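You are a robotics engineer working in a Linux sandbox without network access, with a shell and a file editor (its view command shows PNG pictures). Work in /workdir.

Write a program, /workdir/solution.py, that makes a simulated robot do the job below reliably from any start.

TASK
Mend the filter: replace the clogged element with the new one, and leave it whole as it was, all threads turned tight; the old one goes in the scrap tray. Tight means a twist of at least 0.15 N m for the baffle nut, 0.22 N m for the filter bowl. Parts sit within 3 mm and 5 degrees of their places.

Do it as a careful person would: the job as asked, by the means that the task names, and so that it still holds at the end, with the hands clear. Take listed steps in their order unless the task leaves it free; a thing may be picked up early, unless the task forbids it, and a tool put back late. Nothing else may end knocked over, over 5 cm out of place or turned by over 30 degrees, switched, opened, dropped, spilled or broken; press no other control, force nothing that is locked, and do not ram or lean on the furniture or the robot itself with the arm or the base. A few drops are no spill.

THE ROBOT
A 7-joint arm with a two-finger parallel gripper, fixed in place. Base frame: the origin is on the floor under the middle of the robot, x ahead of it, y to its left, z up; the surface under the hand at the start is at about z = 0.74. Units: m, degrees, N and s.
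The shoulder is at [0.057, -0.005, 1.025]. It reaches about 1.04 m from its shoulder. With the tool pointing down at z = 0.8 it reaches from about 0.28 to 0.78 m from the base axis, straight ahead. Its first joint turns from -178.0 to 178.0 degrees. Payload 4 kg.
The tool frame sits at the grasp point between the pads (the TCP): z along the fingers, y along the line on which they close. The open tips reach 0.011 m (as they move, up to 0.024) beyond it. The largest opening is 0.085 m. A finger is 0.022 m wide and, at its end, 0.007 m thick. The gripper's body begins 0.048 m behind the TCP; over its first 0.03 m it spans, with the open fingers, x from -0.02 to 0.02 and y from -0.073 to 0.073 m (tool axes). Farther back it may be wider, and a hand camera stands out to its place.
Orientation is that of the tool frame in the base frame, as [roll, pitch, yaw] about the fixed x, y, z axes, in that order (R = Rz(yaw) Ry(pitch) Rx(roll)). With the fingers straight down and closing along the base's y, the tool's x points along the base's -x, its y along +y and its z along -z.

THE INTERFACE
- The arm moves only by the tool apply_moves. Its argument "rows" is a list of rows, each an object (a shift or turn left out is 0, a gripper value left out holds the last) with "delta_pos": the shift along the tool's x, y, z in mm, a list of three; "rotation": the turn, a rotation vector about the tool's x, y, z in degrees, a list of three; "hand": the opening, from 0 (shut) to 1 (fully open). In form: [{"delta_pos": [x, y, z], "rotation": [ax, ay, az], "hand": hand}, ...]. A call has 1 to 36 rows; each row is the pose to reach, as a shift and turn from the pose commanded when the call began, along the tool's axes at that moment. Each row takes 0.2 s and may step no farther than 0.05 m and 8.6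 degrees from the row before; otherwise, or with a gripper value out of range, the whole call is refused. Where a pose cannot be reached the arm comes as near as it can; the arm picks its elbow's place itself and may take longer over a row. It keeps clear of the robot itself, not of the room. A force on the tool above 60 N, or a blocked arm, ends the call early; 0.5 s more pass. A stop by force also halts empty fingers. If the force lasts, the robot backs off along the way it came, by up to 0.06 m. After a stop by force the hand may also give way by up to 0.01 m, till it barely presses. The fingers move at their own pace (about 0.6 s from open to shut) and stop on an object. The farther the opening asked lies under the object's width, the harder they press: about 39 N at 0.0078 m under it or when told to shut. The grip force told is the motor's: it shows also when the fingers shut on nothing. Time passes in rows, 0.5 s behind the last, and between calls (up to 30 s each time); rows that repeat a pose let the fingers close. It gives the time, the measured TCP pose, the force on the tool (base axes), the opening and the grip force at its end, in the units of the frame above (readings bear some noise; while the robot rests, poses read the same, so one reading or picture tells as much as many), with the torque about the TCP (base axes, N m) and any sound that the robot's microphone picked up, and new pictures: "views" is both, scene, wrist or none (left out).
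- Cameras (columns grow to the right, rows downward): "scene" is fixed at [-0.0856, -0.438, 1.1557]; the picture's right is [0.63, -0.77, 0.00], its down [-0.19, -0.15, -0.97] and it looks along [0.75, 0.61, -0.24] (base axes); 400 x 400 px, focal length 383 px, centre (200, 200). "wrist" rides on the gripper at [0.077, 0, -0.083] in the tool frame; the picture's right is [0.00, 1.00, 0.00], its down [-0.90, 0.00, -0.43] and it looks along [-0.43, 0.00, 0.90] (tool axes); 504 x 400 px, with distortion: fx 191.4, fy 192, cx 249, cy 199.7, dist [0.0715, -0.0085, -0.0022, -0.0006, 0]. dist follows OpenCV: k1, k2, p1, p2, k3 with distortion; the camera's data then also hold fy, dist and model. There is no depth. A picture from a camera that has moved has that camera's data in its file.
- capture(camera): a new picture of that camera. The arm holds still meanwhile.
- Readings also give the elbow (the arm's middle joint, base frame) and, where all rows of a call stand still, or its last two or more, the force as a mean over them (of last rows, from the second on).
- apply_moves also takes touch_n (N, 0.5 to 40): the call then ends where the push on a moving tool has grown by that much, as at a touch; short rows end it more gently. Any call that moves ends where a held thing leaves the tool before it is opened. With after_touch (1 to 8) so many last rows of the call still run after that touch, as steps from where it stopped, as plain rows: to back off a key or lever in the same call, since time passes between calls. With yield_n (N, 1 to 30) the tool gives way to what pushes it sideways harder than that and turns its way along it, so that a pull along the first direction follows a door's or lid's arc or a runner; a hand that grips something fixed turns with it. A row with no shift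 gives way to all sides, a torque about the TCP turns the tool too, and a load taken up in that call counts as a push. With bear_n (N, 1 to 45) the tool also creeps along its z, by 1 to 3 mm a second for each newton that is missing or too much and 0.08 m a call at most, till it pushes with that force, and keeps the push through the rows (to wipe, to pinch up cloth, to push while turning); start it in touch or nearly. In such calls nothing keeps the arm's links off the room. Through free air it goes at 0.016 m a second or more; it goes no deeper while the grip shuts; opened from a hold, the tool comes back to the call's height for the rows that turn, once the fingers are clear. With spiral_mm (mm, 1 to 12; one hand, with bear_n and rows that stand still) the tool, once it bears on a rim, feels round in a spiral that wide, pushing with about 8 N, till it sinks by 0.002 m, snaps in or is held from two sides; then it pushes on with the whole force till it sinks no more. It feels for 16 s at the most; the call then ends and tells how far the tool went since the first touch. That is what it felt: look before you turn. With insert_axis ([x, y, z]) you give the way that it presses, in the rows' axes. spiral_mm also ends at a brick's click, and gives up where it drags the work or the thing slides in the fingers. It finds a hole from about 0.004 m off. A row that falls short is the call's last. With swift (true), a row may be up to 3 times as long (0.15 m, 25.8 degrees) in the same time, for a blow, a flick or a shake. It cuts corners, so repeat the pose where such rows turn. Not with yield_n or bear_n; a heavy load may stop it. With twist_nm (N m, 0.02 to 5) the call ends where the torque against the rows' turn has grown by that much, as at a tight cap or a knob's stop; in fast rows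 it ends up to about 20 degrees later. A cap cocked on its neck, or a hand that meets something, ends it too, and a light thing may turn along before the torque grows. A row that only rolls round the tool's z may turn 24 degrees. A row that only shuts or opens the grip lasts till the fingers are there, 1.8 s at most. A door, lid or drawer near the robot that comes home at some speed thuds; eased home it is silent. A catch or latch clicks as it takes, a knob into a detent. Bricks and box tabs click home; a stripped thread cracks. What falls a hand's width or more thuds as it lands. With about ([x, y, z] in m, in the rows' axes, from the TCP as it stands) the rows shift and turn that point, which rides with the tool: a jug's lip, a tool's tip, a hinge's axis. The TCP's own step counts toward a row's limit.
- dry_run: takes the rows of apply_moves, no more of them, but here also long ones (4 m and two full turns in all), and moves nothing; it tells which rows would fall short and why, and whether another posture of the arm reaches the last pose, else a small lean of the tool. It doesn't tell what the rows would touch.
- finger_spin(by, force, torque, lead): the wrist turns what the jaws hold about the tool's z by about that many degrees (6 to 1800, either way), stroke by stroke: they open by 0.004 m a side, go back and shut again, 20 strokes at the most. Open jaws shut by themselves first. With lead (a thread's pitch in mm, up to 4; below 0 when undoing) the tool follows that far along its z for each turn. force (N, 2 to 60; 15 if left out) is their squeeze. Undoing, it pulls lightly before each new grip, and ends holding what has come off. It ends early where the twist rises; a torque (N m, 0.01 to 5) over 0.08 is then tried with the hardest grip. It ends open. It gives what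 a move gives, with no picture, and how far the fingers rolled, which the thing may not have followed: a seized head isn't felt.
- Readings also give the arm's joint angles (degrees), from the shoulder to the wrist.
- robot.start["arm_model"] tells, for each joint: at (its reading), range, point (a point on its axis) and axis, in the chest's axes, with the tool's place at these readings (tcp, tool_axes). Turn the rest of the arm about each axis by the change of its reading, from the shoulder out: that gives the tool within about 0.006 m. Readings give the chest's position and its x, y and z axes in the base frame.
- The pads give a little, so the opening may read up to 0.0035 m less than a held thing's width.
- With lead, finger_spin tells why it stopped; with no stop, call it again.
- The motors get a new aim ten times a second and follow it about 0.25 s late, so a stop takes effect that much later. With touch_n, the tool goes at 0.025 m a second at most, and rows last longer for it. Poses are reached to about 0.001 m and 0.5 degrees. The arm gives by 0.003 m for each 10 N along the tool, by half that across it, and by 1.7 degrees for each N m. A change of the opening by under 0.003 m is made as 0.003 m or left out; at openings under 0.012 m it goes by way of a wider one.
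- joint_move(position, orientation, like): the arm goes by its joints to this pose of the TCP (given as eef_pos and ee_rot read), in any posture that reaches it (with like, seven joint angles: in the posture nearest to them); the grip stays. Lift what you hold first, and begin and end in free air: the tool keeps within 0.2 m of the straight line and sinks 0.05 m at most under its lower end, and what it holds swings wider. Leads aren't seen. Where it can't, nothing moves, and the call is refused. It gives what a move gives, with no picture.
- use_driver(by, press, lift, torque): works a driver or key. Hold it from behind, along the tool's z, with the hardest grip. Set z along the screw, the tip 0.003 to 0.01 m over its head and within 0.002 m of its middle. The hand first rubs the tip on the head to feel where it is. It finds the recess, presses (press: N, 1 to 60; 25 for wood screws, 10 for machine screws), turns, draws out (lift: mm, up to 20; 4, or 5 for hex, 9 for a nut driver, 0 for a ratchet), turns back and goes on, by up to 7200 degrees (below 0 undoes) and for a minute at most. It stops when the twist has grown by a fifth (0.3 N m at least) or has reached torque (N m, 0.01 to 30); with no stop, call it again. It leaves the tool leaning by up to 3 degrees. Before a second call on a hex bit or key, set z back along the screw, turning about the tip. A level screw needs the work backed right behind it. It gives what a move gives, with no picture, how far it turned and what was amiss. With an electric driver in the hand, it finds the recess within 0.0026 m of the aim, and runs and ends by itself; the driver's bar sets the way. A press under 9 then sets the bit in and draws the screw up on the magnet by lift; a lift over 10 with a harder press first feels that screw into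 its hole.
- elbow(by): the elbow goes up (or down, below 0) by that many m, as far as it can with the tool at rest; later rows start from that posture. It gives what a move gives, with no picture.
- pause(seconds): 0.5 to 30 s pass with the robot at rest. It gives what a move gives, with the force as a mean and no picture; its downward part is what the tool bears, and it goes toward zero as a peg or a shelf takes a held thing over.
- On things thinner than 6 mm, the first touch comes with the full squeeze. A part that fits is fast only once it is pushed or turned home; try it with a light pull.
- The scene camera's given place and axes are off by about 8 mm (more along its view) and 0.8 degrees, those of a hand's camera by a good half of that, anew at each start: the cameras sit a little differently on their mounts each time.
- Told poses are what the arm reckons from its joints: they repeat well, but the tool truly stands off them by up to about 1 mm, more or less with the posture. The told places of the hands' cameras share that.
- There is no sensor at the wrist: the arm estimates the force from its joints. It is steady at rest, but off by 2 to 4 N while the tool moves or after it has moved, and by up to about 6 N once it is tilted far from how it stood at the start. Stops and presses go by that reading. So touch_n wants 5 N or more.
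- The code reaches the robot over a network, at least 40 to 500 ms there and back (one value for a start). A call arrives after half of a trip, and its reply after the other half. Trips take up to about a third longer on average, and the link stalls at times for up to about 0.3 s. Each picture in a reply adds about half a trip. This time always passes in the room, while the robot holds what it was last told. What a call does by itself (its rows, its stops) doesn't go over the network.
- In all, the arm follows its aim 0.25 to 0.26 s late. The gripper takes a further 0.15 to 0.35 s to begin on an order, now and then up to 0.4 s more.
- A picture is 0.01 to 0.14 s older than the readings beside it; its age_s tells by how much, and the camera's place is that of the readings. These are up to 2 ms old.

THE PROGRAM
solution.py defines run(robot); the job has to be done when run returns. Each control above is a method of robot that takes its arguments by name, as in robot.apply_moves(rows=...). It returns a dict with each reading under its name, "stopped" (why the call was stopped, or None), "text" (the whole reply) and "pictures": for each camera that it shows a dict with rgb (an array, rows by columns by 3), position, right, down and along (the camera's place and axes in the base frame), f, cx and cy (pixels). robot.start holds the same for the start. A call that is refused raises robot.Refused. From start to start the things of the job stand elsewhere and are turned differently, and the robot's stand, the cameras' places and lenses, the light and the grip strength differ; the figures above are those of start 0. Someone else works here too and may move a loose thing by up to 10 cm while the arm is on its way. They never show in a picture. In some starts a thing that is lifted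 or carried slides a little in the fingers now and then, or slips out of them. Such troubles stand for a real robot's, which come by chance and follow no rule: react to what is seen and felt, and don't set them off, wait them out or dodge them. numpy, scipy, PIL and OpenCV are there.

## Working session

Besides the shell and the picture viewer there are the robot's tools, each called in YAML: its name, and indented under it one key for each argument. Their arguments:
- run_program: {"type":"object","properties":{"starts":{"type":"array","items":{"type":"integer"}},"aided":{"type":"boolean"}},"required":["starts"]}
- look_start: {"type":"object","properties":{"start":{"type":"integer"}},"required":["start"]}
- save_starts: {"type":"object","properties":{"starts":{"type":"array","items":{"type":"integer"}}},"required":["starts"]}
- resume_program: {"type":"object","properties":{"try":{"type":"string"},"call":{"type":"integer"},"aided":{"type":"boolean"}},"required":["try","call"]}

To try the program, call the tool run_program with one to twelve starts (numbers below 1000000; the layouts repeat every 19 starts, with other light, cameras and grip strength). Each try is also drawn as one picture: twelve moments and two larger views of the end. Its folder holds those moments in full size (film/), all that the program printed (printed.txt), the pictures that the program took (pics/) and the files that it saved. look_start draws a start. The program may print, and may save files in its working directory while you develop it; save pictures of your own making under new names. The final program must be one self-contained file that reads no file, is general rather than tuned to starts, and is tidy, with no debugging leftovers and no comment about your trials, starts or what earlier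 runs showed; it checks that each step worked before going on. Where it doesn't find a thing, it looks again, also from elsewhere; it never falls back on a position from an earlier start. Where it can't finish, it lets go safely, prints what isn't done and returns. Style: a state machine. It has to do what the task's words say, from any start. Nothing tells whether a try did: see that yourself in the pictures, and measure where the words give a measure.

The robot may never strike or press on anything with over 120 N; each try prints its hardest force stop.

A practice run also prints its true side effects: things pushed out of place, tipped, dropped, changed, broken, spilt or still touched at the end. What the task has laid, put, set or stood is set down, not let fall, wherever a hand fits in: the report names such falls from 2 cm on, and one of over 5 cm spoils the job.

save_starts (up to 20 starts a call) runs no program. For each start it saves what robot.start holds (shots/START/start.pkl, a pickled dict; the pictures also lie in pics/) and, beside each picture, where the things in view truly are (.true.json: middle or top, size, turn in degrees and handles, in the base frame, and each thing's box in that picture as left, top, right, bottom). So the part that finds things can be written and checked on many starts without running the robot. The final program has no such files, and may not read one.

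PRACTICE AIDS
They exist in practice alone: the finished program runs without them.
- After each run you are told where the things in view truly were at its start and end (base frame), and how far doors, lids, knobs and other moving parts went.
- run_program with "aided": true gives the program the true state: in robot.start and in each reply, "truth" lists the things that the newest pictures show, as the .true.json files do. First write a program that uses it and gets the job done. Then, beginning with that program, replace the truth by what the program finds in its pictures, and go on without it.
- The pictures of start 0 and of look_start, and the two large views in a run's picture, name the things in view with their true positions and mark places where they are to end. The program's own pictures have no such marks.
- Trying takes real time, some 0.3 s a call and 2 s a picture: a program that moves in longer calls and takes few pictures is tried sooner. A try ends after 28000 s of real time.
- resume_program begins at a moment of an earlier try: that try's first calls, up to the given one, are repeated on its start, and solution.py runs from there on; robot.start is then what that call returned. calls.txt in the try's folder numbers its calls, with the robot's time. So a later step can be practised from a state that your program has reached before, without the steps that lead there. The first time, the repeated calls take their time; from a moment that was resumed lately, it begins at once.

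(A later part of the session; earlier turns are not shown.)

```bash
cd /workdir; sed -n 1,420p src/f_job.py
```

```text
# ---------------------------------------------------------------------------------------------
# The hand's skills: finding, picking, carrying, setting down and turning.

HEADINGS = np.arange(-135.0, 136.0, 15.0)
STROKE = 250.0
SNUG = 0.4
MAX_STROKES = 14


def placed(poses, points):
    """The tool's points in the base frame, for each pose."""
    return points @ rotation(poses).as_matrix().transpose(0, 2, 1) + poses[:, None, :3]


def swept(opening, closing_to):
    """The hand's points along its last stretch toward a thing."""
    points = hand_points(opening, closing_to)
    return np.vstack([points - UP * back for back in (0.0, 0.03, 0.06)])


def clearing(thing):
    """How far behind its grip the fingertips are clear of the thing."""
    return thing.height - thing.tips + 0.014


def sag(thing):
    """The room to leave under a carried thing, which may slide down in the fingers."""
    return min(thing.height - thing.tips, 0.032) + 0.004


@dataclass
class Grip:
    hand: np.ndarray    # the pose in which it is taken
    width: float
    slant: float        # the hand's pitch at which the thing then stands; None in a grip by its ends

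    @property
    def square(self):
        """Whether the thing's axis runs along the fingers."""
        return self.slant is not None and abs(self.slant) < 0.2

    def misfit(self, thing):
        """By how many degrees the grip misses letting the thing be stood up."""
        if self.slant is None:
            return 90.0
        return max(abs(self.slant - np.clip(self.slant, *PITCHES)) - (30.0 if thing is NUT else 6.0), 0.0)


class Worker:
    def __init__(self, robot):
        self.arm = Arm(robot)
        self.room = Room()
        self.mount = np.zeros(6)
        self.held = None    # the thing in the fingers
        self.hold = None    # its place in the tool's axes
        self.grip = None    # how it was gripped
        self.misses = 0     # picks that have failed in a row
        self.home = {}      # heights at which the parts showed before they were taken off

    # Moving

    def feel(self, *targets, **options):
        """A move that may end early; tells whether it went through."""
        through = self.arm.move(*targets, **options)
        if self.held and (self.arm.opening < 0.6 * self.grip.width
                          or "left the tool" in (self.arm.reply["stopped"] or "")):
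            thing, self.held = self.held, None
            self.room.places[thing] = thing.resting(self.arm.here, TABLE)
            raise Trouble(f"the {thing.name} slipped out of the fingers")
        return through

    def go(self, *targets, **options):
        if not self.feel(*targets, **options):
            raise Trouble(f"a move ended early ({self.arm.reply['stopped'] or 'out of reach'})")

    def body(self):
        points = hand_points(self.arm.opening, self.arm.opening)
        return np.vstack([points, self.held.at(self.hold)]) if self.held else points

    def rate(self, poses, costs, points, skip):
        """The poses' costs, with more for straining the arm or bringing its points near anything."""
        poses = np.array(poses)
        points = placed(poses, points)
        deepest = self.room.depths(points, 0.003, skip).max(axis=1)
        crowded = (self.room.depths(points, 0.015, skip) > 0.001).sum(axis=1)
        return (np.array(costs) + strain(poses) + 0.5 * strain(raised(poses, 0.03))
                + 400.0 * np.maximum(deepest - 0.001, 0.0) + 0.03 * crowded)

    def travel(self, goal):
        """Goes to a pose in free air, no higher over things than it has to."""
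        start = self.arm.aim
        count = 2 + int(max(apart(start, goal) / 0.02, np.abs(goal - start)[3:].max() / 8.0))
        path = np.linspace(start, goal, count)
        depth = self.room.depths(placed(path, self.body()), 0.012, self.held).max(axis=1)
        needed = path[:, 2] + depth + (sag(self.held) if self.held else 0.012)
        if self.held:
            path[:, 2] = min(start[2], goal[2])
        falls = 1.5 * np.maximum(apart(path[:, None], path[None]) - 0.02, 0.0)
        path[:, 2] = np.maximum(path[:, 2], (needed - falls).max(axis=1))
        path = [within_reach(hand) for hand in path]
        step = 0.015 if self.held else 0.04
        if path[0][2] > start[2] + 0.005:
            self.go(path[0], step=step)
        if apart(start, goal) < 1e-4 and not np.r_[start[4:], goal[4:]].any():
            path = [raised(path[-1], 0.0)]
        self.go(*path[1 - len(path):], within_reach(goal), step=step)

    def over_axis(self, height, side):
        """The upright pose over the filter, with the heading counted from the middle one."""
        return pose([*self.room.axis, height], bearing(self.room.axis) + side)

    # Looking

    def look(self):
        view = self.arm.view(self.mount)
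        self.room.note(view)
        return view

    def look_at(self, thing, point, distance, heading):
        poses = np.array([backed(pose(point, bearing(point) + side, pitch), distance + more)
                          for side in HEADINGS for pitch in (0, -15, -30, -45) for more in (0.0, 0.05)])
        eyes = placed(poses, np.array([[0.077, 0.0, -0.083]]))
        sights = point + UP * 0.004 + (eyes - point) * np.linspace(0.15, 1.0, 12)[:, None]
        hidden = (self.room.depths(sights, 0.008, thing) > 0.0).any(axis=1)
        costs = (abs(poses[:, 3] - heading) / 150.0 + np.linalg.norm(poses[:, 4:], axis=1) / 30.0
                 + 4.0 * np.linalg.norm(poses[:, :3] - point, axis=1) + 0.8 * hidden)
        self.travel(poses[self.rate(poses, costs, self.body(), self.held).argmin()])
        return self.look()

    def recognise(self, views, thing):
        """The thing's place as two of these views (or the only one) show it, or None."""
        room, settled = self.room, []
        for tilt in thing.rests:
            guesses = np.vstack([view.guesses(thing, TABLE, tilt) for view in views])
            if thing is not TRAY:
                guesses[room.in_tray(guesses), 2] += TRAY_FLOOR - TABLE
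                guesses = guesses[room.could_hold(thing, guesses)]
            if len(guesses):
                settled.append(fit(views, thing, guesses, SLIDING))
        if thing is not TRAY:
            stacked = [[*room.axis, thing.seat + gap, 0, 0, 0] for gap in np.arange(0, 0.02, 0.003)]
            settled.append(fit(views, thing, stacked, np.diag([0.002, 0.002, 0.002, 0, 0, 0])))
            for _, place in list(settled):
                score, leaning = fit(views, thing, place, TUMBLING, rounds=20)
                if room.could_prop(thing, leaning) and (apart(leaning, room.axis) < 0.03
                                                        or room.could_hold(thing, leaning[None])[0]):
                    settled.append((score - 0.22 * thing.sure, leaning))
        if thing is NEW:    # the filter's base and the leaflet are just as pale
            settled = [(score - 0.15 * room.by_fixture(place), place) for score, place in settled]
        for score, place in sorted(settled, key=lambda found: -found[0]):
            weaker = sorted(match([view], thing, place)[0] for view in views)[-2:][0]
            on_top = apart(place, room.axis) > 0.03 or place[2] > thing.seat - 0.006
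            if score > thing.sure and weaker > 0.7 * thing.sure and on_top:
                return place
        return None

    def follow_up(self, view, thing, place):
        """The thing's place if the view shows it close to the given one, else None."""
        score, seen = fit([view], thing, place, 0.6 * SLIDING)
        shift = apart(seen, place)
        return seen if shift < 0.012 and score > thing.sure * (0.6 if shift < 0.003 else 1.0) else None

    def locate(self, thing, heading=None):
        """Looks where the thing was last, then round about, till two views agree on it."""
        room = self.room
        last = room.places.get(thing, thing.resting(room.axis + [0.0, 0.2], TABLE))
        heading = self.arm.aim[3] if heading is None else heading
        view = self.look_at(thing, last[:3], 0.09 + thing.height / 2, heading)
        seen = self.follow_up(view, thing, last)
        if seen is not None and apart(seen, last) < 0.004 and tilt_of(last) < 1.0:
            if match([view], thing, seen)[0] > 1.5 * thing.sure or self.on_filter(thing, seen):
                room.places[thing] = seen
                return seen
        room.places.pop(thing, None)
        stations = room.cells[5::18, 5::22].reshape(-1, 3)
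        stations = stations[(room.read(room.to_edge, stations) > 0.02) & (apart(stations, SHOULDER) < 0.85)]
        stations = [np.r_[last[:2], TABLE]] * 2 + sorted(stations, key=lambda spot: apart(spot, last))
        for station in stations:
            for _ in range(3):
                glimpse = self.recognise([view], thing)
                if glimpse is None:
                    break
                earlier, view = view, self.look_at(thing, glimpse[:3], 0.11 + thing.height / 2,
                                                   self.other_side())
                place = self.recognise([earlier, view], thing)
                if place is not None:
                    room.places[thing] = place
                    return place
            view = self.look_at(thing, station, 0.24, self.other_side())
        room.places[thing] = last
        raise Missing(f"the {thing.name} is not to be found")

    def other_side(self):
        """A heading a third of a turn on from the present one."""
        middle = bearing(self.arm.aim)
        return middle + wrap(self.arm.aim[3] - middle + 120.0)

    def on_filter(self, thing, place):
        return (apart(place, self.room.axis) < 0.006 and place[2] > thing.seat - 0.006
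                and min(tilt_of(place), 180.0 - tilt_of(place) * thing.two_ended) < 12.0)

    def height_on_filter(self, thing):
        """The height at which the part shows on the filter's axis, always from the same pose."""
        self.travel(self.over_axis(thing.seat + thing.height / 2 + 0.045, 90.0))
        self.arm.trim()
        score, place = fit([self.look()], thing, [*self.room.axis, thing.seat, 0, 0, 0],
                           np.array([[0.0, 0.0, 0.004, 0, 0, 0],
                                     [*0.001 * level(self.arm.aim[3] + 90.0), 0, 0, 0]]))
        return place[2] if score > 0.8 * thing.sure else None

    # Picking up and setting down

    def plan_grip(self, thing, place, heading):
        """The best way to grip the thing: one that lets it be stood up, if there is room for that."""
        plans = []
        for grips in (self.side_grips(thing, place), self.end_grips(thing, place)):
            costs = [abs(grip.hand[3] - heading) / 400.0 + np.linalg.norm(grip.hand[4:]) / 150.0
                     + (0.0 if grip.square else 1.2 + abs(180.0 if grip.slant is None else grip.slant) / 300.0)
                     + (0.0 if thing is OLD else min(grip.misfit(thing) / 4.0, 1.5)) for grip in grips]
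            if grips:
                points = swept(grips[0].width + 0.018, grips[0].width)
                plans += zip(self.rate([grip.hand for grip in grips], costs, points, thing), grips)
        return min(plans, key=lambda plan: plan[0])[1]

    def side_grips(self, thing, place):
        """Grips across the thing's axis."""
        grips = []
        for axis in (axis_of(place), -axis_of(place))[:1 + thing.two_ended]:
            tilt = np.degrees(np.arccos(np.clip(axis[2], -1.0, 1.0)))
            toward = azimuth_of(axis) - bearing(place)
            if 0.1 < tilt < 179.9:
                ways = [(wrap(toward), -tilt), (wrap(toward + 180.0), tilt)]
            else:
                ways = [(side, tilt) for side in HEADINGS]
            for side, offset in ways:
                for pitch in {*np.arange(PITCHES[0], PITCHES[1] + 1, 5.0), np.clip(-offset, *PITCHES)}:
                    slant = wrap(pitch + offset)
                    along = thing.tips + 0.008 + 0.007 * abs(np.sin(np.radians(slant))) - thing.height / 2
                    hand = pose(place[:3] + axis * along, bearing(place) + side, pitch)
                    grips.append(Grip(self.pads_at(hand, thing.width), thing.width, slant))
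        return grips

    def end_grips(self, thing, place):
        """Grips on the two ends of a short thing that lies on its side."""
        if thing.height > FULL_OPENING - 0.024 or abs(tilt_of(place) - 90.0) > 20.0:
            return []
        toward = azimuth_of(axis_of(place)) - bearing(place)
        return [Grip(self.pads_at(pose(place[:3], bearing(place) + wrap(toward + turn), pitch), thing.height),
                     thing.height, None)
                for turn in (-90.0, 90.0) for pitch in np.arange(PITCHES[0], PITCHES[1] + 1, 5.0)]

    def pads_at(self, hand, width):
        """The pose that has the ends of the pads where this one has the TCP, clear of the floor."""
        floor = TRAY_FLOOR if self.room.in_tray(hand) else TABLE
        hand = backed(hand, fingertips(width) - 0.008)
        lowest = placed(hand[None], hand_points(width, width)[:12])[0, :, 2].min()
        return raised(hand, max(0.0, floor + 0.003 - lowest))

    def opening_for(self, thing, grip):
        """The widest opening, up to an ample one, with which the fingers fit in round the thing."""
        for spare in (0.024, 0.017, 0.01):
            points = placed(grip.hand[None], swept(grip.width + spare, grip.width))
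            if self.room.depths(points, 0.003, thing).max() < 0.001:
                break
        return grip.width + spare

    def pick(self, thing, place, heading):
        """Grips a loose thing, once two looks in a row have shown it at the same place."""
        self.arm.fingers(FULL_OPENING)
        heading -= 70.0 * (self.misses % 4)
        self.misses += 1
        for _ in range(5):
            grip = self.plan_grip(thing, place, heading)
            heading = grip.hand[3]
            self.travel(backed(grip.hand, clearing(thing) if tilt_of(place) < 30.0 else 0.06))
            self.arm.trim()
            seen = self.follow_up(self.look(), thing, place)
            if seen is None:
                break
            shift, place = seen[:3] - place[:3], seen
            self.room.places[thing] = seen
            if np.linalg.norm(shift) < 0.003:
                grip.hand[:3] += shift
                self.arm.fingers(self.opening_for(thing, grip))
                self.go(backed(grip.hand, 0.025))
                self.go(grip.hand, step=0.005, touch_n=9.0)
                self.arm.trim()
                return self.close_on(thing, place, grip)
        raise Trouble(f"the {thing.name} has moved")

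    def close_on(self, thing, place, grip):
        back = rotation(self.arm.aim).inv()
        if not -0.005 < self.arm.fingers(0.0) - grip.width < (0.004 if grip.square else 0.012):
            raise Trouble(f"the fingers did not get a proper grip on the {thing.name}")
        self.held, self.grip, self.misses = thing, grip, 0
        self.hold = moved(place, back, -back.apply(self.arm.aim[:3]))
        self.hold[1] = 0.0

    def release(self):
        """Opens the fingers, notes where the thing is left, and draws back from it."""
        thing, hand = self.held, self.arm.here
        self.held = None
        self.arm.fingers(self.grip.width + 0.022)
        self.room.places[thing] = moved(self.hold, rotation(hand), hand[:3])
        self.go(within_reach(backed(self.arm.aim, clearing(thing) + 0.01)))
        self.arm.fingers(FULL_OPENING)

    def landings(self, spots, floor, pitches):
        """Poses that set the held thing on the spots, best first; pitches come with their costs."""
        poses, costs = [], []
        for pitch, cost in pitches:
            for side in HEADINGS[::2]:
                hand = pose([0.0, 0.0, 0.0], bearing(spots[0]) + side, pitch)
                place = moved(self.hold, rotation(hand), 0.0)
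                height = floor - self.held.at(place)[:, 2].min()
                for rank, spot in enumerate(spots):
                    poses.append(hand + np.r_[spot[:2] - place[:2], height, 0.0, 0.0, 0.0])
                    costs.append(cost + 0.04 * rank + abs(hand[3] - self.arm.aim[3]) / 300.0)
        points = swept(self.grip.width + 0.022, self.grip.width)
        return np.array(poses)[self.rate(poses, costs, points, self.held).argsort()]

    def lower(self, goal, leeway=0.0):
        """Lowers the held thing till it bears, and tells how far short of the pose it is then.

        A stop well short of it is felt again; with a leeway, also that far to each side.
        """
        sides = [leeway * level(goal[3] + turn) for turn in (0, 180, 90, 270) if leeway]
        for shift in (0.0, 0.0, *sides, 0.0):
            below = raised(goal, -0.005)
            below[:3] += shift
            above = raised(below, self.arm.aim[2] + 0.001 - below[2])
            self.feel(above, below, step=0.003, touch_n=6.0)
            gap = self.arm.here[2] - goal[2]
            if gap < 0.003:
                break
        return gap

    def land(self, landing, floor):
        """Sets the held thing down and lets it go."""
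        thing = self.held
        self.travel(raised(landing, sag(thing)))
        self.lower(landing)
        self.release()
        place = self.room.places[thing]
        if tilt_of(place) < 35.0 or thing.two_ended and tilt_of(place) > 145.0:
            self.room.places[thing] = thing.resting(place, floor)

    def set_aside(self):
        """Stands the held thing on the table, or lays it so that the next grip can stand it up."""
        thing, pitch = self.held, self.grip.slant
        stands = self.grip.misfit(thing) == 0.0
        if pitch is None:
            pitch = 0.0
        elif not stands:
            pitch = min((wrap(pitch + sign * thing.rests[1]) for sign in (-1, 1)),
                        key=lambda lying: abs(lying - np.mean(PITCHES)))
        spots = self.room.free_spots(thing, self.arm.aim)
        spots = spots[np.unique(np.geomspace(1, len(spots), 24).astype(int)) - 1]
        landings = self.landings(spots, TABLE, [(np.clip(pitch, *PITCHES), 0.0)])
        handy = (landing for landing in landings[:80] if stands or self.can_stand_up(landing))
        self.land(next(handy, landings[0]), TABLE)

    def can_stand_up(self, landing):
        """Whether the held thing, once laid down from this pose, offers a grip that stands it up."""
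        thing, place = self.held, moved(self.hold, rotation(landing), landing[:3])
        place = thing.resting(place, TABLE, thing.rests[1], azimuth_of(axis_of(place)))
        return self.plan_grip(thing, place, landing[3]).misfit(thing) == 0.0

    # Working on the filter

    def grip_height(self, thing, middle):
        return middle - thing.height / 2 + thing.tips + fingertips(thing.width)

    def grip_on_filter(self, thing, middle, side):
        grip = self.over_axis(self.grip_height(thing, middle), side)
        self.travel(raised(grip, clearing(thing)))
        self.arm.fingers(thing.width + 0.024)
        self.go(grip, step=0.005, touch_n=9.0)
        self.arm.trim()
        self.close_on(thing, np.r_[self.room.axis, middle, 0.0, 0.0, 0.0], Grip(grip, thing.width, 0.0))

    def regrip(self, height, side):
        """Lets go of the part on its thread, turns the wrist back and grips it again."""
        thing, self.held = self.held, None
        middle = thing.seat + height - self.grip_height(thing, thing.seat)
        self.room.places[thing] = np.r_[self.room.axis, middle, 0.0, 0.0, 0.0]
        self.arm.fingers(thing.width + 0.014)
        self.go(self.over_axis(height, self.arm.aim[3] - bearing(self.room.axis)),
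                self.over_axis(height, side))
        self.close_on(thing, self.room.places[thing], self.grip)

    def take_off(self, thing, middle):
        """Unscrews the part if it has a thread, and lifts it clear of its seat."""
        self.grip_on_filter(thing, middle, -STROKE / 2 if thing.lead else 90.0)
        rise = thing.lead * STROKE / 360.0
        for _ in range(MAX_STROKES if thing.lead else 0):
            start, height = self.arm.aim, self.arm.here[2]
            self.go(raised(start, 0.002), raised(start, 0.002 + rise, STROKE),
                    raised(start, 0.005 + rise, STROKE))
            if self.arm.here[2] - height > rise + 0.0035:
                break
            self.regrip(start[2] + rise, -STROKE / 2)
        start = self.arm.aim
        if not any(self.feel(raised(start, 0.02), step=0.005, touch_n=12.0) for _ in range(3)):
            self.lower(start)
            self.release()
            raise Trouble(f"the {thing.name} does not come off")

    def put_on(self, thing):
        """Brings the held part onto its seat, or onto the first turn of its thread."""
        side = STROKE / 2 if thing.lead else np.clip(self.arm.aim[3] - bearing(self.room.axis), -90, 120)
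        seated = self.over_axis(thing.seat + self.hold[2], side)
        top = self.room.tops(self.room.axis[None], 0.02, thing)[0]
        self.travel(raised(seated, top + sag(thing) - (thing.seat - thing.height / 2)))
        self.arm.trim()
        if not (self.catch_thread(raised(seated, THREAD)) if thing.lead
                else self.lower(seated, 0.001) < 0.04):
            raise Trouble(f"the {thing.name} does not go on")

    def catch_thread(self, start):
```

```bash
cd /workdir; sed -n 420,900p src/f_job.py
```

```text
    def catch_thread(self, start):
        """Gives the held part a stroke under a light push, till a pull shows that it has caught."""
        for _ in range(3):
            if self.lower(start, 0.0012) > sag(self.held):
                break
            pressed = raised(self.arm.aim, -0.002)
            self.go(pressed)
            self.feel(raised(pressed, -0.002, -STROKE), turn=12.0, twist_nm=SNUG)
            resting = raised(self.arm.aim, self.arm.here[2] - self.arm.aim[2])
            self.go(raised(resting, 0.005))
            if self.arm.here[2] - resting[2] < 0.0033:
                self.go(resting)
                return True
            self.go(raised(start, self.arm.aim[2] - start[2]))
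        return False

    def tighten(self, thing):
        """Screws the part down till its twist reads tight, or for well over its thread's length."""
        lowest, idle = self.grip_height(thing, thing.seat), []
        for _ in range(int(THREAD / thing.lead * 360.0 / STROKE) + 4):
            self.regrip(np.clip(self.arm.here[2], lowest, lowest + THREAD), STROKE / 2)
            pressed = raised(self.arm.aim, -0.0015)
            self.go(pressed)
            if self.feel(raised(pressed, -thing.lead * STROKE / 360.0, -STROKE), turn=12.0, twist_nm=SNUG):
                idle.append(self.arm.twist)
            elif self.nip_up(thing, lowest, np.median(idle or [0.0])) > thing.tight:
                return

    def nip_up(self, thing, height, idle):
        """Turns the seated part on by small steps; gives the most twist read above the idle one."""
        self.regrip(height, max(self.arm.aim[3] - bearing(self.room.axis), -85.0))
        most = 0.0
        for _ in range(9):
            self.go(raised(self.arm.aim, 0.0, -4.0))
            most = max(most, self.arm.twist - idle)
            if most > 2.5 * thing.tight:
                break
        return most


# ---------------------------------------------------------------------------------------------
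# The job. A state's step returns True once it has seen that its work is done.

SURVEY = [((0.55, -0.1), -100.0), ((0.6, -0.15), -10.0), ((0.6, 0.15), 10.0), ((0.58, 0.15), 100.0)]
SURVEY_HEIGHT = TABLE + 0.34
MAX_PASSES = 18


class Job(Worker):
    def __init__(self, robot):
        super().__init__(robot)
        self.views = []
        self.states = {
            "find the filter": (self.survey, "measure the filter"),
            "measure the filter": (self.calibrate, "find the loose things"),
            "find the loose things": (self.take_stock, "take the bowl off"),
            "take the bowl off": (lambda: self.remove(BOWL), "take the nut off"),
            "take the nut off": (lambda: self.remove(NUT), "scrap the old element"),
            "scrap the old element": (self.scrap, "fit the new element"),
            "fit the new element": (lambda: self.install(NEW), "tighten the nut"),
            "tighten the nut": (lambda: self.install(NUT), "tighten the bowl"),
            "tighten the bowl": (lambda: self.install(BOWL), None),
        }

    def run(self):
        state, passes = "find the filter", 0
        while state and passes < MAX_PASSES:
            step, following = self.states[state]
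            try:
                state, passes = (following, 0) if step() else (state, passes + 1)
            except (Trouble, self.arm.robot.Refused) as trouble:
                print(f"{state}: {trouble}")
                passes += getattr(trouble, "passes", 1)
                self.let_go()
        self.withdraw()
        names = list(self.states)
        print("Not done: " + ", ".join(names[names.index(state):]) if state else "The filter is mended.")

    def let_go(self):
        """Puts down whatever is still held, and brings the open hand up into free air."""
        self.arm.aim = self.arm.here
        try:
            if self.held:
                self.set_aside()
        except (Trouble, self.arm.robot.Refused):
            self.arm.move(raised(self.arm.aim, -0.2), step=0.005, touch_n=6.0)
        self.held = None
        self.arm.fingers(min(self.arm.opening + 0.022, FULL_OPENING))
        self.arm.move(within_reach(backed(self.arm.aim, np.clip(TABLE + 0.22 - self.arm.aim[2], 0, 0.09))))
        self.arm.fingers(FULL_OPENING)

    def withdraw(self):
        self.arm.move(within_reach(raised(self.arm.aim, max(0.0, TABLE + 0.28 - self.arm.aim[2]))))

    def survey(self):
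        """Looks over the table from four sides for a bowl that stands on a filter head."""
        offset = np.array([0.04, 0.06]) * (-1) ** (len(self.views) // 4) * bool(self.views)
        (x, y), heading = SURVEY[0]
        self.arm.call("joint_move", position=[x, y, SURVEY_HEIGHT + 0.04],
                      orientation=[180.0, 0.0, heading], like=[0, 20, 0, 80, 0, 80, heading])
        self.arm.aim = self.arm.here
        for xy, heading in SURVEY:
            self.go(pose([*xy + offset, SURVEY_HEIGHT], heading), step=0.04)
            self.views.append(self.arm.view(self.mount))
        guesses = [(view, view.guesses(BOWL, FILTER_HEAD, 0.0)) for view in self.views]
        finds = [fit([view], BOWL, places, SLIDING) for view, places in guesses if len(places)]
        places = np.array([place for score, place in finds if score > BOWL.sure]).reshape(-1, 6)
        agreeing = max((places[apart(places, place) < 0.025] for place in places), key=len, default=[])
        if len(agreeing) < 2:
            raise Trouble("the filter is not to be seen")
        self.room.axis = agreeing[:, :2].mean(axis=0)
        return True

    def calibrate(self):
        """Turns the camera round the bowl's drain, which gives both its mount and the axis."""
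        room, views = self.room, []
        self.go(within_reach(self.over_axis(SURVEY_HEIGHT, 120.0)))
        for above, side in [(0.1, 120), (0.1, 0), (0.1, -120), (0.036, -120), (0.036, 0), (0.036, 120)]:
            self.go(self.over_axis(DRAIN + above, side))
            views.append(self.arm.view(self.mount))
        drain = np.r_[room.axis, DRAIN]
        spots = [(view, view.brass_near(drain))
                 for view in views + [view for view in self.views if view.shows(drain)]]
        spots = [(view, pixel) for view, pixel in spots if pixel is not None]

        def misses(guess):
            pixels = [view.remount(guess[:6]).project([*guess[6:], DRAIN]) - pixel for view, pixel in spots]
            return np.r_[np.ravel(pixels) / 0.3, guess[:3] / 0.004, guess[3:6] / 0.008]

        result = least_squares(misses, np.r_[self.mount, room.axis], x_scale=0.01, loss="soft_l1")
        shift = apart(result.x[6:], room.axis)
        if len(spots) < 6 or np.median(abs(result.fun)) > 2.0 or shift > 0.03:
            raise Trouble("the pictures of the drain do not agree")
        self.mount, room.axis = result.x[:6], result.x[6:]
        room.places = {thing: np.r_[room.axis, thing.seat, 0.0, 0.0, 0.0] for thing in (BOWL, NUT, OLD)}
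        for view in self.views + views:
            room.note(view.remount(self.mount))
        return True

    def take_stock(self):
        """Finds the loose things in the pictures so far, or else looks for them."""
        for thing in (TRAY, NEW):
            place = self.recognise(self.views, thing)
            self.room.places[thing] = self.locate(thing) if place is None else place
            self.room.note(self.views[-1])
        return True

    def first_sight(self, thing):
        """Notes how high a part shows while it is still home; tells whether it was the first look."""
        if thing in self.home:
            return False
        height = self.height_on_filter(thing)
        if height is None:
            raise Trouble(f"the {thing.name} is not to be seen on the filter")
        self.home[thing] = height
        return True

    def remove(self, thing):
        place = self.room.places[thing] if self.first_sight(thing) else self.locate(thing)
        if self.on_filter(thing, place):
            self.take_off(thing, place[2])
        elif tilt_of(place) > 1.0 or apart(place, self.room.axis) < 0.065 + thing.radius:
            self.pick(thing, place, self.arm.aim[3])
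        else:
            return True
        self.set_aside()
        return False

    def scrap(self):
        room = self.room
        place = room.places[OLD] if self.first_sight(OLD) else self.locate(OLD)
        if self.on_filter(OLD, place):
            self.take_off(OLD, place[2])
        else:
            self.locate(TRAY)
            if room.in_tray(place) and place[2] < TABLE + TRAY.height:
                return True
            self.pick(OLD, place, self.arm.aim[3])
        for _ in range(3):
            tray = self.locate(TRAY)
            spots = [moved(np.r_[x, y, np.zeros(4)], Rot.from_rotvec(tray[3:]), tray[:3])[:3]
                     for x in (0.0, -0.015, 0.015) for y in (0.0, -0.025, 0.025)]
            ways = [wrap((self.grip.slant or 0.0) + tilt) for tilt in (0.0, 90.0, 180.0, 270.0)]
            pitches = [(pitch, min(abs(pitch - way) for way in ways) / 15.0 + abs(pitch) / 60.0)
                       for pitch in np.arange(-30.0, 11.0, 5.0)]
            landing = self.landings(spots, TRAY_FLOOR, pitches)[0]
            self.travel(raised(landing, 0.045))
            seen = self.follow_up(self.look(), TRAY, tray)
            if seen is not None:
                self.land(landing, TRAY_FLOOR)
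                return False
        raise Trouble("the scrap tray keeps moving")

    def install(self, thing):
        heading = bearing(self.room.axis) + 105.0
        place = self.locate(thing, heading)
        if self.on_filter(thing, place):
            self.take_off(thing, place[2])
            self.set_aside()
            return False
        self.pick(thing, place, heading)
        if not self.grip.square or np.linalg.norm(self.arm.aim[4:]) > 1.0:
            self.set_aside()
            return False
        self.put_on(thing)
        if thing.lead:
            self.tighten(thing)
        self.release()
        height = self.height_on_filter(thing)
        if height is None:
            raise Trouble(f"the {thing.name} is not to be seen on the filter")
        self.room.places[thing] = np.r_[self.room.axis, thing.seat, 0.0, 0.0, 0.0]
        if abs(height - self.home.get(thing, self.home[OLD])) > (0.0025 if thing.lead else 0.006):
            raise Trouble(f"the {thing.name} is not home")
        return True


def run(robot):
    Job(robot).run()
```

```bash
cd /workdir; cat src/d_arm.py src/e_room.py; cat dev/sum.py dev/tail.py dev/build.sh
```

```text
# ---------------------------------------------------------------------------------------------
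# The arm. A pose is the TCP, the heading of the hand's camera side, and the hand's lean from
# upright as a level rotation vector. Its pitch is that lean, counted toward the camera side.

FULL_OPENING = 0.085
SHOULDER = np.array([0.06, 0.0, 1.025])
UPPER_ARM, FOREARM, HAND = 0.4208, 0.3143, 0.3095
REACH = 0.724
PITCHES = -60.0, 35.0
POINTING_DOWN = Rot.from_euler("x", 180, degrees=True)


def pose(point, heading, pitch=0.0):
    return np.r_[point, heading, pitch * level(heading + 90.0)[:2]]


def rotation(poses):
    lean = np.concatenate([poses[..., 4:], 0.0 * poses[..., :1]], axis=-1)
    return (Rot.from_rotvec(lean, degrees=True)
            * Rot.from_rotvec(poses[..., 3:4] * UP, degrees=True) * POINTING_DOWN)


def raised(hand, height, turn=0.0):
    return hand + [0.0, 0.0, height, turn, 0.0, 0.0]


def backed(hand, distance):
    """The pose drawn back along the fingers."""
    return hand - np.r_[rotation(hand).apply(UP) * distance, 0.0, 0.0, 0.0]


def bearing(point):
    """The heading at which the last joint stands in the middle of its range over this point."""
    return azimuth_of(point[:2] - SHOULDER[:2])


def strain(poses):
    """How badly each pose suits the arm with its elbow up; 0 within easy reach."""
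    turns = rotation(poses)
    fingers, camera_side = turns.apply(UP), turns.apply([1.0, 0.0, 0.0])
    span = poses[:, :3] - HAND * fingers - SHOULDER
    length = np.linalg.norm(span, axis=1, keepdims=True)
    along = span / length
    above = UP - along * along[:, 2:]
    above /= np.linalg.norm(above, axis=1, keepdims=True)
    cosine = np.clip((length ** 2 + FOREARM ** 2 - UPPER_ARM ** 2) / (2 * length * FOREARM), -1, 1)
    forearm = along * cosine - above * np.sqrt(1.0 - cosine ** 2)
    bend = np.arccos(np.clip((forearm * fingers).sum(axis=1), -1.0, 1.0))
    roll = np.arccos(np.clip((forearm * camera_side).sum(axis=1) / (np.sin(bend) + 1e-6), -1, 1))
    excesses = [300.0 * (length[:, 0] - REACH), 30.0 * (0.33 - length[:, 0]),
                0.3 * (np.degrees(bend) - 113.0), 0.03 * (35.0 - np.degrees(bend)),
                0.05 * (np.degrees(roll) - 138.0)]
    return np.maximum(excesses, 0.0).sum(axis=0)


def within_reach(hand):
    """The pose, drawn in toward the robot as far as it has to be."""
    span = hand[:3] - HAND * rotation(hand).apply(UP) - SHOULDER
    radius = np.sqrt(max((REACH + 0.004) ** 2 - span[2] ** 2, 0.0))
    excess = max(0.0, 1.0 - radius / np.linalg.norm(span[:2]))
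    return hand - np.r_[span[:2] * excess, 0.0, 0.0, 0.0, 0.0]


def fingertips(opening):
    """How far the tips reach beyond the TCP."""
    return np.interp(opening, [0.028, 0.054, FULL_OPENING], [0.024, 0.021, 0.011])


def hand_points(opening, closing_to):
    """Points on the outside of the hand and its camera, in the tool's axes."""
    tips = fingertips(closing_to)
    fingers = [[x * half_width, side * (opening / 2 + y * thickness), tips - back]
               for back, thickness, half_width in [(0.0, 0.007, 0.011), (0.012, 0.009, 0.011),
                                                   (0.024, 0.012, 0.011), (0.038, 0.02, 0.013),
                                                   (0.055, 0.028, 0.016), (0.075, 0.031, 0.02)]
               for x in (-1, 0, 1) for y in (0, 1) for side in (-1, 1)]
    palm = [[x, y, -0.048] for x in (-0.02, 0.0, 0.02) for y in (-0.02, 0.0, 0.02)]
    body = [level(azimuth) * 0.046 - UP * back
            for azimuth in range(0, 360, 30) for back in (0.075, 0.11, 0.16, 0.22, 0.31)]
    camera = [[x, y, z] for x, z in [(0.055, -0.088), (0.075, -0.078), (0.098, -0.068), (0.106, -0.095)]
              for y in np.linspace(-0.045, 0.045, 7)]
    return np.vstack([fingers, palm, body, camera])


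class Arm:
    """Runs the robot's relative moves toward poses given in the base frame."""

    def __init__(self, robot):
        self.robot = robot
        self.reply = robot.start
        self.aim = self.here

    @property
    def here(self):
        turn = Rot.from_euler("xyz", self.reply["ee_rot"], degrees=True)
        lean = Rot.align_vectors([turn.apply(UP)], [-UP])[0]
        side = (lean.inv() * turn).apply([1.0, 0.0, 0.0])
        middle = bearing(self.reply["eef_pos"])
        heading = middle + wrap(azimuth_of(side) - middle)
        return np.r_[self.reply["eef_pos"], heading, lean.as_rotvec(degrees=True)[:2]]

    @property
    def opening(self):
        return self.reply["opening"]

    @property
    def twist(self):
        """The torque against a turn that screws down."""
        return self.reply["wrist_torque"][2]

    def call(self, control, **arguments):
        self.reply = getattr(self.robot, control)(**arguments)
        return self.reply

    def view(self, mount):
        return View(self.robot.capture(camera="wrist")["pictures"]["wrist"], rotation(self.here), mount)

    def follow(self, path, opening=None, **options):
        """Runs a list of poses, and tells whether the hand came through without a stop."""
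        for first in range(0, len(path), 36):
            stretch = path[first:first + 36]
            back = rotation(self.aim).inv()
            rows = [{"delta_pos": (1000 * back.apply(hand[:3] - self.aim[:3])).tolist(),
                     "rotation": (back * rotation(hand)).as_rotvec(degrees=True).tolist()}
                    for hand in stretch]
            if opening is not None:
                rows[0]["hand"] = float(np.clip(opening / FULL_OPENING, 0.0, 1.0))
            self.call("apply_moves", rows=rows, **options)
            if self.reply["stopped"] or "out of reach" in self.reply["text"]:
                self.aim = self.here
                return False
            self.aim = stretch[-1].copy()
        return True

    def move(self, *targets, step=0.03, turn=20.0, **options):
        """Goes straight from target to target, by at most this step and turn in a row."""
        path = [self.aim]
        for target in targets:
            start, change = path[-1], target - path[-1]
            shift, angle = np.linalg.norm(change[:3]), abs(change[3]) + np.linalg.norm(change[4:])
            only_rolls = not (start[4:].any() or target[4:].any()) and shift < 2e-5 * angle
            count = int(np.ceil(max(shift / step, angle / (turn if only_rolls else min(turn, 8.0)), 1)))
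            path += [start + change * row / count for row in range(1, count + 1)]
        return self.follow(path[1:] + path[-1:], **options)

    def trim(self):
        """Takes out what the hand, in free air, stands off its aim."""
        target = self.aim
        for _ in range(2):
            error = np.abs(self.here - target)
            if error[:3].max() < 0.0006 and error[4:].max() < 0.3:
                break
            self.aim = self.here
            self.move(target)

    def fingers(self, opening):
        self.follow([self.aim], opening)
        return self.opening


# ---------------------------------------------------------------------------------------------
# The room: where the table is bare, and how high everything else stands on it.

CELL = 0.01
CORNER = np.array([0.2, -0.95])
FILTER_STEPS = (0.066, TABLE + 0.008), (0.052, FILTER_HEAD + 0.002), (0.027, FILTER_HEAD + 0.014)
STUD_TIP = FILTER_HEAD + 0.065
TALLEST = 0.29


class Room:
    def __init__(self):
        self.cells = np.dstack([*(np.indices((105, 170)) * CELL + CORNER[:, None, None]),
                                np.full((105, 170), TABLE)])
        self.bare = np.zeros(self.cells.shape[:2], bool)
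        self.to_edge = self.into_wall = self.front = None
        self.axis = None
        self.places = {}

    def note(self, view):
        """Adds the bare table that a view shows; big unseen stretches count as tall walls."""
        seen = view.sample("table", view.project(self.cells), FINE) > 0.6
        self.bare |= seen & view.shows(self.cells) & (apart(self.cells, view.eye) < 0.6)
        self.bare |= self.tops(self.cells, 0.012) > TABLE
        labels, _ = ndimage.label(self.bare)
        table = labels == 1 + np.bincount(labels.ravel(), minlength=2)[1:].argmax()
        rows, columns = (np.flatnonzero(table.sum(axis=other) > 4) for other in (1, 0))
        if not (len(rows) and len(columns)):
            raise Trouble("the table is not in view")
        self.front = CORNER[0] + rows[0] * CELL
        walls = ndimage.binary_opening(~table, np.ones((5, 5)))
        self.to_edge = ndimage.distance_transform_edt(~walls) * CELL
        beside = np.zeros(table.shape[1], bool)
        beside[max(columns[0] - 8, 0):columns[0] + 2] = beside[columns[-1] - 1:columns[-1] + 9] = True
        walls[:rows[0] + 2] = walls[:, beside] = False
        self.into_wall = CELL * (ndimage.distance_transform_edt(walls)
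                                 - ndimage.distance_transform_edt(~walls))

    def read(self, grid, points):
        index = np.moveaxis((points[..., :2] - CORNER) / CELL, -1, 0)
        return ndimage.map_coordinates(grid, index, order=1, mode="nearest")

    def outside(self, thing, points):
        """How far the points lie outside the thing, as seen from above."""
        ways = COMPASS[::2] @ Rot.from_rotvec(self.places[thing][5] * UP).as_matrix()[:2, :2].T
        bounds = (thing.at(self.places[thing])[:, :2] @ ways.T).max(axis=0)
        return (points[..., :2] @ ways.T - bounds).max(axis=-1)

    def tops(self, points, margin, skip=None):
        """The height of the filter and the loose things within a margin of the points."""
        tops = np.full(points.shape[:-1], TABLE)
        if self.axis is not None:
            distance = apart(points, self.axis) - margin
            for radius, top in (*FILTER_STEPS, (0.004, STUD_TIP)):
                tops[distance < radius] = top
        for thing, place in self.places.items():
            if thing is not skip:
                distance = self.outside(thing, points)
                top = thing.at(place)[:, 2].max()
                if thing is TRAY:
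                    top = np.where(distance < -0.005 - margin, TRAY_FLOOR, top)
                tops = np.where(distance < margin, np.maximum(tops, top), tops)
        return tops

    def depths(self, points, margin, skip=None):
        """How deep the points lie inside anything; below 0 where they are free."""
        walls = TABLE + np.clip(6.0 * (self.read(self.into_wall, points) + margin), 0.0, TALLEST)
        return np.maximum(walls, self.tops(points, margin, skip)) - points[..., 2]

    def in_tray(self, points):
        return self.outside(TRAY, points) < -0.008 if TRAY in self.places else points[..., 0] < 0.0

    def by_fixture(self, place):
        """Whether the place is at the foot of the filter or of a wall."""
        return (0.03 < apart(place, self.axis) < FILTER_STEPS[0][0]
                or self.read(self.into_wall, place[None])[0] > -0.025)

    def could_hold(self, thing, places):
        """Whether the thing can be at each of these places."""
        return ((self.read(self.to_edge, places) > 0.004) & (places[:, 2] > TABLE + 0.004)
                & (self.tops(places, -0.004, thing) < places[:, 2] + 0.012))

    def could_prop(self, thing, place):
        """Whether there is anything for the thing to lean on at this place."""
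        points = thing.at(place)
        return (self.tops(points, 0.006, thing).max() > TABLE
                or self.read(self.into_wall, points).max() > -0.015)

    def free_spots(self, thing, near):
        """Places on the bare table with room for the thing and the hand, best first.

        Round things roll, so the best ones are well back from the table's front edge.
        """
        cells = self.cells[::2, ::2].reshape(-1, 3)
        cells = cells[(self.read(self.to_edge, cells) > 0.05) & (apart(cells, SHOULDER) > 0.38)]
        cells = cells[(self.tops(cells, thing.radius + 0.03, thing) <= TABLE)
                      & (apart(cells, SHOULDER) < 0.66)]
        if not len(cells):
            raise Trouble("there is no free spot on the table")
        others = [place for other, place in self.places.items()
                  if other is not thing and apart(place, self.axis) > 0.03]
        cost = (apart(cells, near) + 0.5 * apart(cells, self.axis)
                + sum(1.5 * np.maximum(0.15 - apart(cells, place), 0.0) for place in others)
                + 3.0 * np.maximum(0.13 - self.read(self.to_edge, cells), 0.0)
                + 2.0 * np.maximum(self.front + 0.22 - cells[:, 0], 0.0)
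                + 0.6 * np.maximum(apart(cells, SHOULDER) - 0.55, 0.0))
        return cells[np.argsort(cost)]


import re,sys,glob,pickle,numpy as np
for d in sorted(glob.glob(f'/workdir/runs/{sys.argv[1]}*')):
    L=open(d+'/log.txt').read().split('\n'); out=[]; g=[]; prev=None; tot=0; heard=[]; idle=pidle=0
    for l in L:
        m=re.match(r'(\d+) (\d+) (\S+) \[([^\]]*)\] F\[([^\]]*)\] Tz(\S+) op(\S+) g(\S+)',l)
        if not m: continue
        n,tag,p,F,Tz,op,gr=int(m[1]),m[3],eval(m[4]),eval(m[5]),float(m[6]),float(m[7]),float(m[8])
        if 'close_on' in tag: g.append(gr)
        if 'heard' in l: heard.append(f"{n}:{re.search(r'heard: ([a-z ,]*)',l)[1]}")
        if tag.startswith('lower'): out.append(f"{'L' if 'land' in tag else 'P'}{p[2]:.0f}"); tot=0
        if tag.startswith(('tighten','catch')) and prev[3]-p[3]>1 or 'torque grew' in l:
            tot+=prev[3]-p[3]
            if 'torque grew' in l: out.append(f'[{tot:.0f} z{p[2]:.0f}]')
            elif prev[3]-p[3]<100: out.append(f'({tot:.0f})')
        if tag.startswith('nip_up'): out.append(f'{Tz:.2f}')
        if tag.startswith('tighten') and p[3]<-90: idle=Tz
        if 'torque grew' in l: out.append(f'idle{pidle:.2f}')
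        else: pidle=idle
        prev=p
    print(d[-8:],f'g{np.median(g):.0f}',' '.join(out),heard)


# ===== development logging (not part of the final program) =====
import pickle, sys, traceback
_run = run
class _Logged:
    def __init__(s, robot):
        s.robot = robot; s.start = robot.start; s.Refused = robot.Refused; s.shots = []; s.log = open('log.txt', 'w'); s.job = None; s.n = 0; s.last = robot.start
    def __getattr__(s, control):
        def call(**k):
            f = sys._getframe(1); names = []
            while f: names.append(f.f_code.co_name); f = f.f_back
            tag = '<'.join([n for n in names[:names.index('run')] if n not in ('call', 'follow', 'move', 'feel', 'go', '<lambda>', 'view', '_lower_logged', '<genexpr>')][:3])
            s.n += 1
            try: r = getattr(s.robot, control)(**k)
            except s.Refused as e:
                print(s.n, tag, 'REFUSED', e, file=s.log, flush=True); raise
            full = r
            if control == 'capture': r = {**s.last, **r, 'text': ''}
            s.last = r
            ex = [l[:130] for l in r['text'].split('\n')[7:] if l and not l.startswith(('chest', 'elbow', 'joint', 'finger_force'))]
            a = Arm.__new__(Arm); a.reply = r
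            line = f"{s.n} {r['time']:.0f} {tag} {(a.here*[1000,1000,1000,1,1,1]).round(1).tolist()}"
            if control == 'capture':
                c = dict(r['pictures']['wrist']); c['rgb'] = cv2.imencode('.png', c['rgb'])[1]
                tr = {t['name']: t for t in r.get('truth', []) if 'centre' in t}
                j = s.job
                s.shots.append(dict(tag=tag, n=s.n, pos=r['eef_pos'], rot=r['ee_rot'], opening=r['opening'], cam=c, truth=tr, mount=j.mount.copy(), axis=j.room.axis, held=j.held and j.held.name, hold=j.hold, places={t.name: p.copy() for t, p in j.room.places.items()}))
                line += f" SHOT{len(s.shots)-1} " + str({k[:7]: (v['centre'], v['tilt']) for k, v in tr.items() if 'leaf' not in k and 'tray' not in k})
            else:
                line += f" F{r['ft_force']} Tz{r['wrist_torque'][2]} op{r['opening']} g{r['finger_force']} j{[round(x) for x in r['joint angles'][2:]]} {ex or ''}"
            print(line, file=s.log, flush=True)
            return full
        return call
_lower = Worker.lower
def _lower_logged(self, *a):
    self.arm.view(self.mount); return _lower(self, *a)
Worker.lower = _lower_logged
def run(robot):
    global print
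    L = _Logged(robot); L.job = Job(L); _print = print
    def logged(*a, **k):
        if 'file' in k: return _print(*a, **k)
        _print(f"[{L.n}]", *a); _print('>>>', *a, file=L.log, flush=True)
    print = logged
    try: L.job.run()
    except Exception: print(traceback.format_exc()[-900:])
    finally:
        pickle.dump(L.shots, open('shots.pkl', 'wb')); print = _print
#!/bin/sh
cd /workdir; cat src/[a-y]_*.py > solution.py; [ "$1" = dev ] && cat dev/tail.py >> solution.py; [ -n "$2" ] && cat $2 >> solution.py; python -c "import ast;ast.parse(open('/workdir/solution.py').read())"; wc -l solution.py
```

```bash
cd /workdir; cat src/c_vision.py; ls runs | tail -40; ls runs/026_start406
```

```text
# ---------------------------------------------------------------------------------------------
# Seeing: colours are taken relative to the table's, and things are fitted by their outlines.

FINGER_ROW = 235
COARSE, FINE = 3.0, 1.3
COMPASS = np.array([level(azimuth)[:2] for azimuth in range(0, 360, 15)])


def ramp(value, none, full):
    return np.clip((value - none) / (full - none), 0.0, 1.0)


def ridges(patches):
    """The pixels that lie deepest inside the patches."""
    depth = cv2.distanceTransform(patches.astype(np.uint8), cv2.DIST_L2, 3)
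    return patches & (depth >= ndimage.maximum_filter(depth, 5))


def colour_maps(rgb):
    """How well each pixel fits each colour, from 0 to 1."""
    picture = cv2.GaussianBlur(rgb.astype(np.float32), (0, 0), 0.6) + 4.0
    red, green, blue = np.moveaxis(picture, 2, 0)
    cloth = (green > 1.1 * red) & (green > 0.9 * blue) & (green > 50.0)
    if cloth.mean() < 0.01:
        raise Trouble("the table is not in view")
    red, light, blue = np.moveaxis(picture / np.median(picture[cloth], axis=0), 2, 0)
    warm, cold = np.log(red / light), np.log(blue / light)
    table = ramp(abs(warm), 0.16, 0.06) * ramp(abs(cold), 0.2, 0.1) * ramp(light, 0.25, 0.35)
    grey = ramp(warm, 0.05, 0.16) * ramp(warm, 0.42, 0.32)
    return {"table": table,
            "solid": 1.0 - table,
            "pale": grey * ramp(light, 0.5, 0.75) * ramp(cold, 0.27, 0.19) * ramp(cold, -0.2, -0.1),
            "black": np.maximum(grey * ramp(light, 0.66, 0.48),
                                ramp(light, 0.36, 0.24) * ramp(warm, 0.5, 0.35)),
            "brown": (ramp(warm, 0.2, 0.38) * ramp(warm, 0.95, 0.65) * ramp(cold, 0.02, -0.08)
                      * ramp(cold, -0.45, -0.3)),
            "brass": ramp(cold, -0.1, -0.4) * ramp(warm, 0.05, 0.18) * ramp(light, 0.35, 0.55),
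            "red": ramp(warm, 0.45, 0.95)}


class View:
    """A wrist picture. The mount, shared by all views, corrects the camera's told place."""

    def __init__(self, camera, tool, mount):
        self.camera, self.tool = camera, tool
        self.focal = np.array([self.camera["f"], self.camera["fy"]])
        self.centre = np.array([self.camera["cx"], self.camera["cy"]])
        self.colours = colour_maps(self.camera["rgb"])
        self.blurred = {}
        self.remount(mount)

    def remount(self, mount):
        camera = self.camera
        self.eye = camera["position"] + self.tool.apply(mount[:3])
        self.axes = Rot.from_rotvec(self.tool.apply(mount[3:])).apply(
            [camera["right"], camera["down"], camera["along"]])
        return self

    def distort(self, flat):
        k1, k2, p1, p2, k3 = self.camera["dist"]
        x, y = flat[..., 0], flat[..., 1]
        r2 = np.minimum(x * x + y * y, 4.0)
        gain = 1.0 + r2 * (k1 + r2 * (k2 + r2 * k3))
        return np.stack([x * gain + 2 * p1 * x * y + p2 * (r2 + 2 * x * x),
                         y * gain + 2 * p2 * x * y + p1 * (r2 + 2 * y * y)], axis=-1)

    def project(self, points):
        seen = (np.asarray(points) - self.eye) @ self.axes.T
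        flat = seen[..., :2] / np.maximum(seen[..., 2:], 1e-3)
        return self.distort(flat) * self.focal + self.centre

    def at_height(self, pixels, height):
        """Where the pixels' rays come down to this height."""
        bent = (pixels - self.centre) / self.focal
        flat = bent.copy()
        for _ in range(12):
            flat += 0.85 * (bent - self.distort(flat))
        rays = np.c_[flat, np.ones(len(flat))] @ self.axes
        return self.eye + rays * ((height - self.eye[2]) / np.minimum(rays[:, 2:], -0.01))

    def sample(self, colour, pixels, blur):
        if (colour, blur) not in self.blurred:
            self.blurred[colour, blur] = cv2.GaussianBlur(
                self.colours[colour].astype(np.float32), (0, 0), blur)
        where = np.clip(pixels, -9.0, 9999.0).reshape(len(pixels), -1, 2).astype(np.float32)
        values = cv2.remap(self.blurred[colour, blur], where, None, cv2.INTER_LINEAR,
                           borderMode=cv2.BORDER_REPLICATE)
        return values.reshape(pixels.shape[:-1])

    def shows(self, points):
        """Whether the points lie in the part of the picture that the fingers never cover."""
        pixels = self.project(points)
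        return np.all((pixels > 2) & (pixels < [self.camera["rgb"].shape[1] - 3, FINGER_ROW]), axis=-1)

    def match(self, thing, places, blur):
        """For each place, the share of the thing's outlines along which its colours end."""
        turns = Rot.from_rotvec(places[:, 3:]).as_matrix().transpose(0, 2, 1)
        total = 0.0
        for colour, points in thing.outlines:
            pixels = self.project(points @ turns + places[:, None, :3])
            corners = np.take_along_axis(pixels, (pixels @ COMPASS.T).argmax(axis=1)[..., None], 1)
            edges = np.roll(corners, -1, axis=1) - corners
            lengths = np.linalg.norm(edges, axis=2) + 1e-6
            outward = (blur * edges[..., ::-1] * [1, -1] / lengths[..., None])[:, :, None]
            spots = corners[:, :, None] + edges[:, :, None] * np.array([[0.17], [0.5], [0.83]])
            fall = (self.sample(colour, spots - outward, blur)
                    - self.sample(colour, spots + outward, blur)).mean(axis=2)
            total += (fall * lengths).sum(axis=1) / lengths.sum(axis=1)
        return total / (0.68 * len(thing.outlines))

    def guesses(self, thing, floor, tilt):
        """Places at which the thing would explain some patch of its first colour."""
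        colour, points = thing.outlines[0]
        patches = cv2.blur(self.colours[colour], (3, 3))[:FINGER_ROW] > 0.6
        filled = ndimage.binary_fill_holes(ndimage.binary_dilation(patches, iterations=3))
        rows, columns = np.nonzero(ridges(patches) | ridges(filled))
        _, spaced = np.unique(rows // 4 * 1000 + columns // 4, return_index=True)
        pixels = np.c_[columns, rows][spaced].astype(float)
        places = []
        for azimuth in range(0, 360, 20 if tilt % 180 or thing is TRAY else 360):
            place = thing.resting([0.0, 0.0], floor, tilt, azimuth)
            patch = Rot.from_rotvec(place[3:]).apply(points.mean(axis=0))
            middles = self.at_height(pixels, place[2] + patch[2]) - patch
            places.append(np.c_[middles, np.tile(place[3:], (len(pixels), 1))])
        return np.vstack(places)

    def brass_near(self, point):
        """The middle of the brass patch closest to where the point should show, or None."""
        brass = self.colours["brass"]
        labels, count = ndimage.label(brass > 0.3)
        sizes = np.bincount(labels.ravel())
        kept = [label for label in range(1, count + 1) if sizes[label] > 20]
        middles = [np.array(middle[::-1]) for middle in ndimage.center_of_mass(brass, labels, kept)]
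        expected = self.project(point)
        near = [middle for middle in middles if apart(middle, expected) < 25]
        return min(near, key=lambda middle: apart(middle, expected), default=None)


SLIDING = np.diag([0.006, 0.006, 0.0, 0.0, 0.0, 0.2])
TUMBLING = np.diag([0.006, 0.006, 0.008, 0.25, 0.25, 0.25])


def match(views, thing, places, blur=FINE):
    """How well each place matches in the two views that show it best."""
    scores = [view.match(thing, np.atleast_2d(places), blur) for view in views]
    return np.sort(scores, axis=0)[-2:].mean(axis=0)


def fit(views, thing, places, freedom, rounds=12):
    """Breeds the places toward the best match; freedom's rows are the ways they may vary."""
    random = np.random.default_rng(0)
    places = np.atleast_2d(places)
    for scale in np.geomspace(1.0, 0.025, rounds):
        best = places[np.argsort(-match(views, thing, places, COARSE if scale > 0.3 else FINE))[:8]]
        parents = np.resize(best, (80, 6))
        steps = scale * random.normal(size=(80, len(freedom))) @ freedom
        turns = Rot.from_rotvec(steps[:, 3:]) * Rot.from_rotvec(parents[:, 3:])
        places = np.vstack([best, np.c_[parents[:, :3] + steps[:, :3], turns.as_rotvec()]])
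    scores = match(views, thing, places)
    return scores.max(), places[scores.argmax()]


022_start224
022_start226
023_start220
024_start220
025_start300
025_start301
025_start302
025_start303
025_start304
025_start305
025_start306
025_start307
025_start308
025_start309
025_start310
025_start317
026_start400
026_start401
026_start402
026_start403
026_start404
026_start405
026_start406
026_start407
026_start408
026_start409
026_start410
026_start411
027_start412
027_start413
027_start414
027_start415
027_start416
027_start417
027_start418
027_start420
027_start423
027_start426
027_start427
027_start428
calls.txt
film
film.png
log.txt
pics
printed.txt
shots.pkl
solution.py
```

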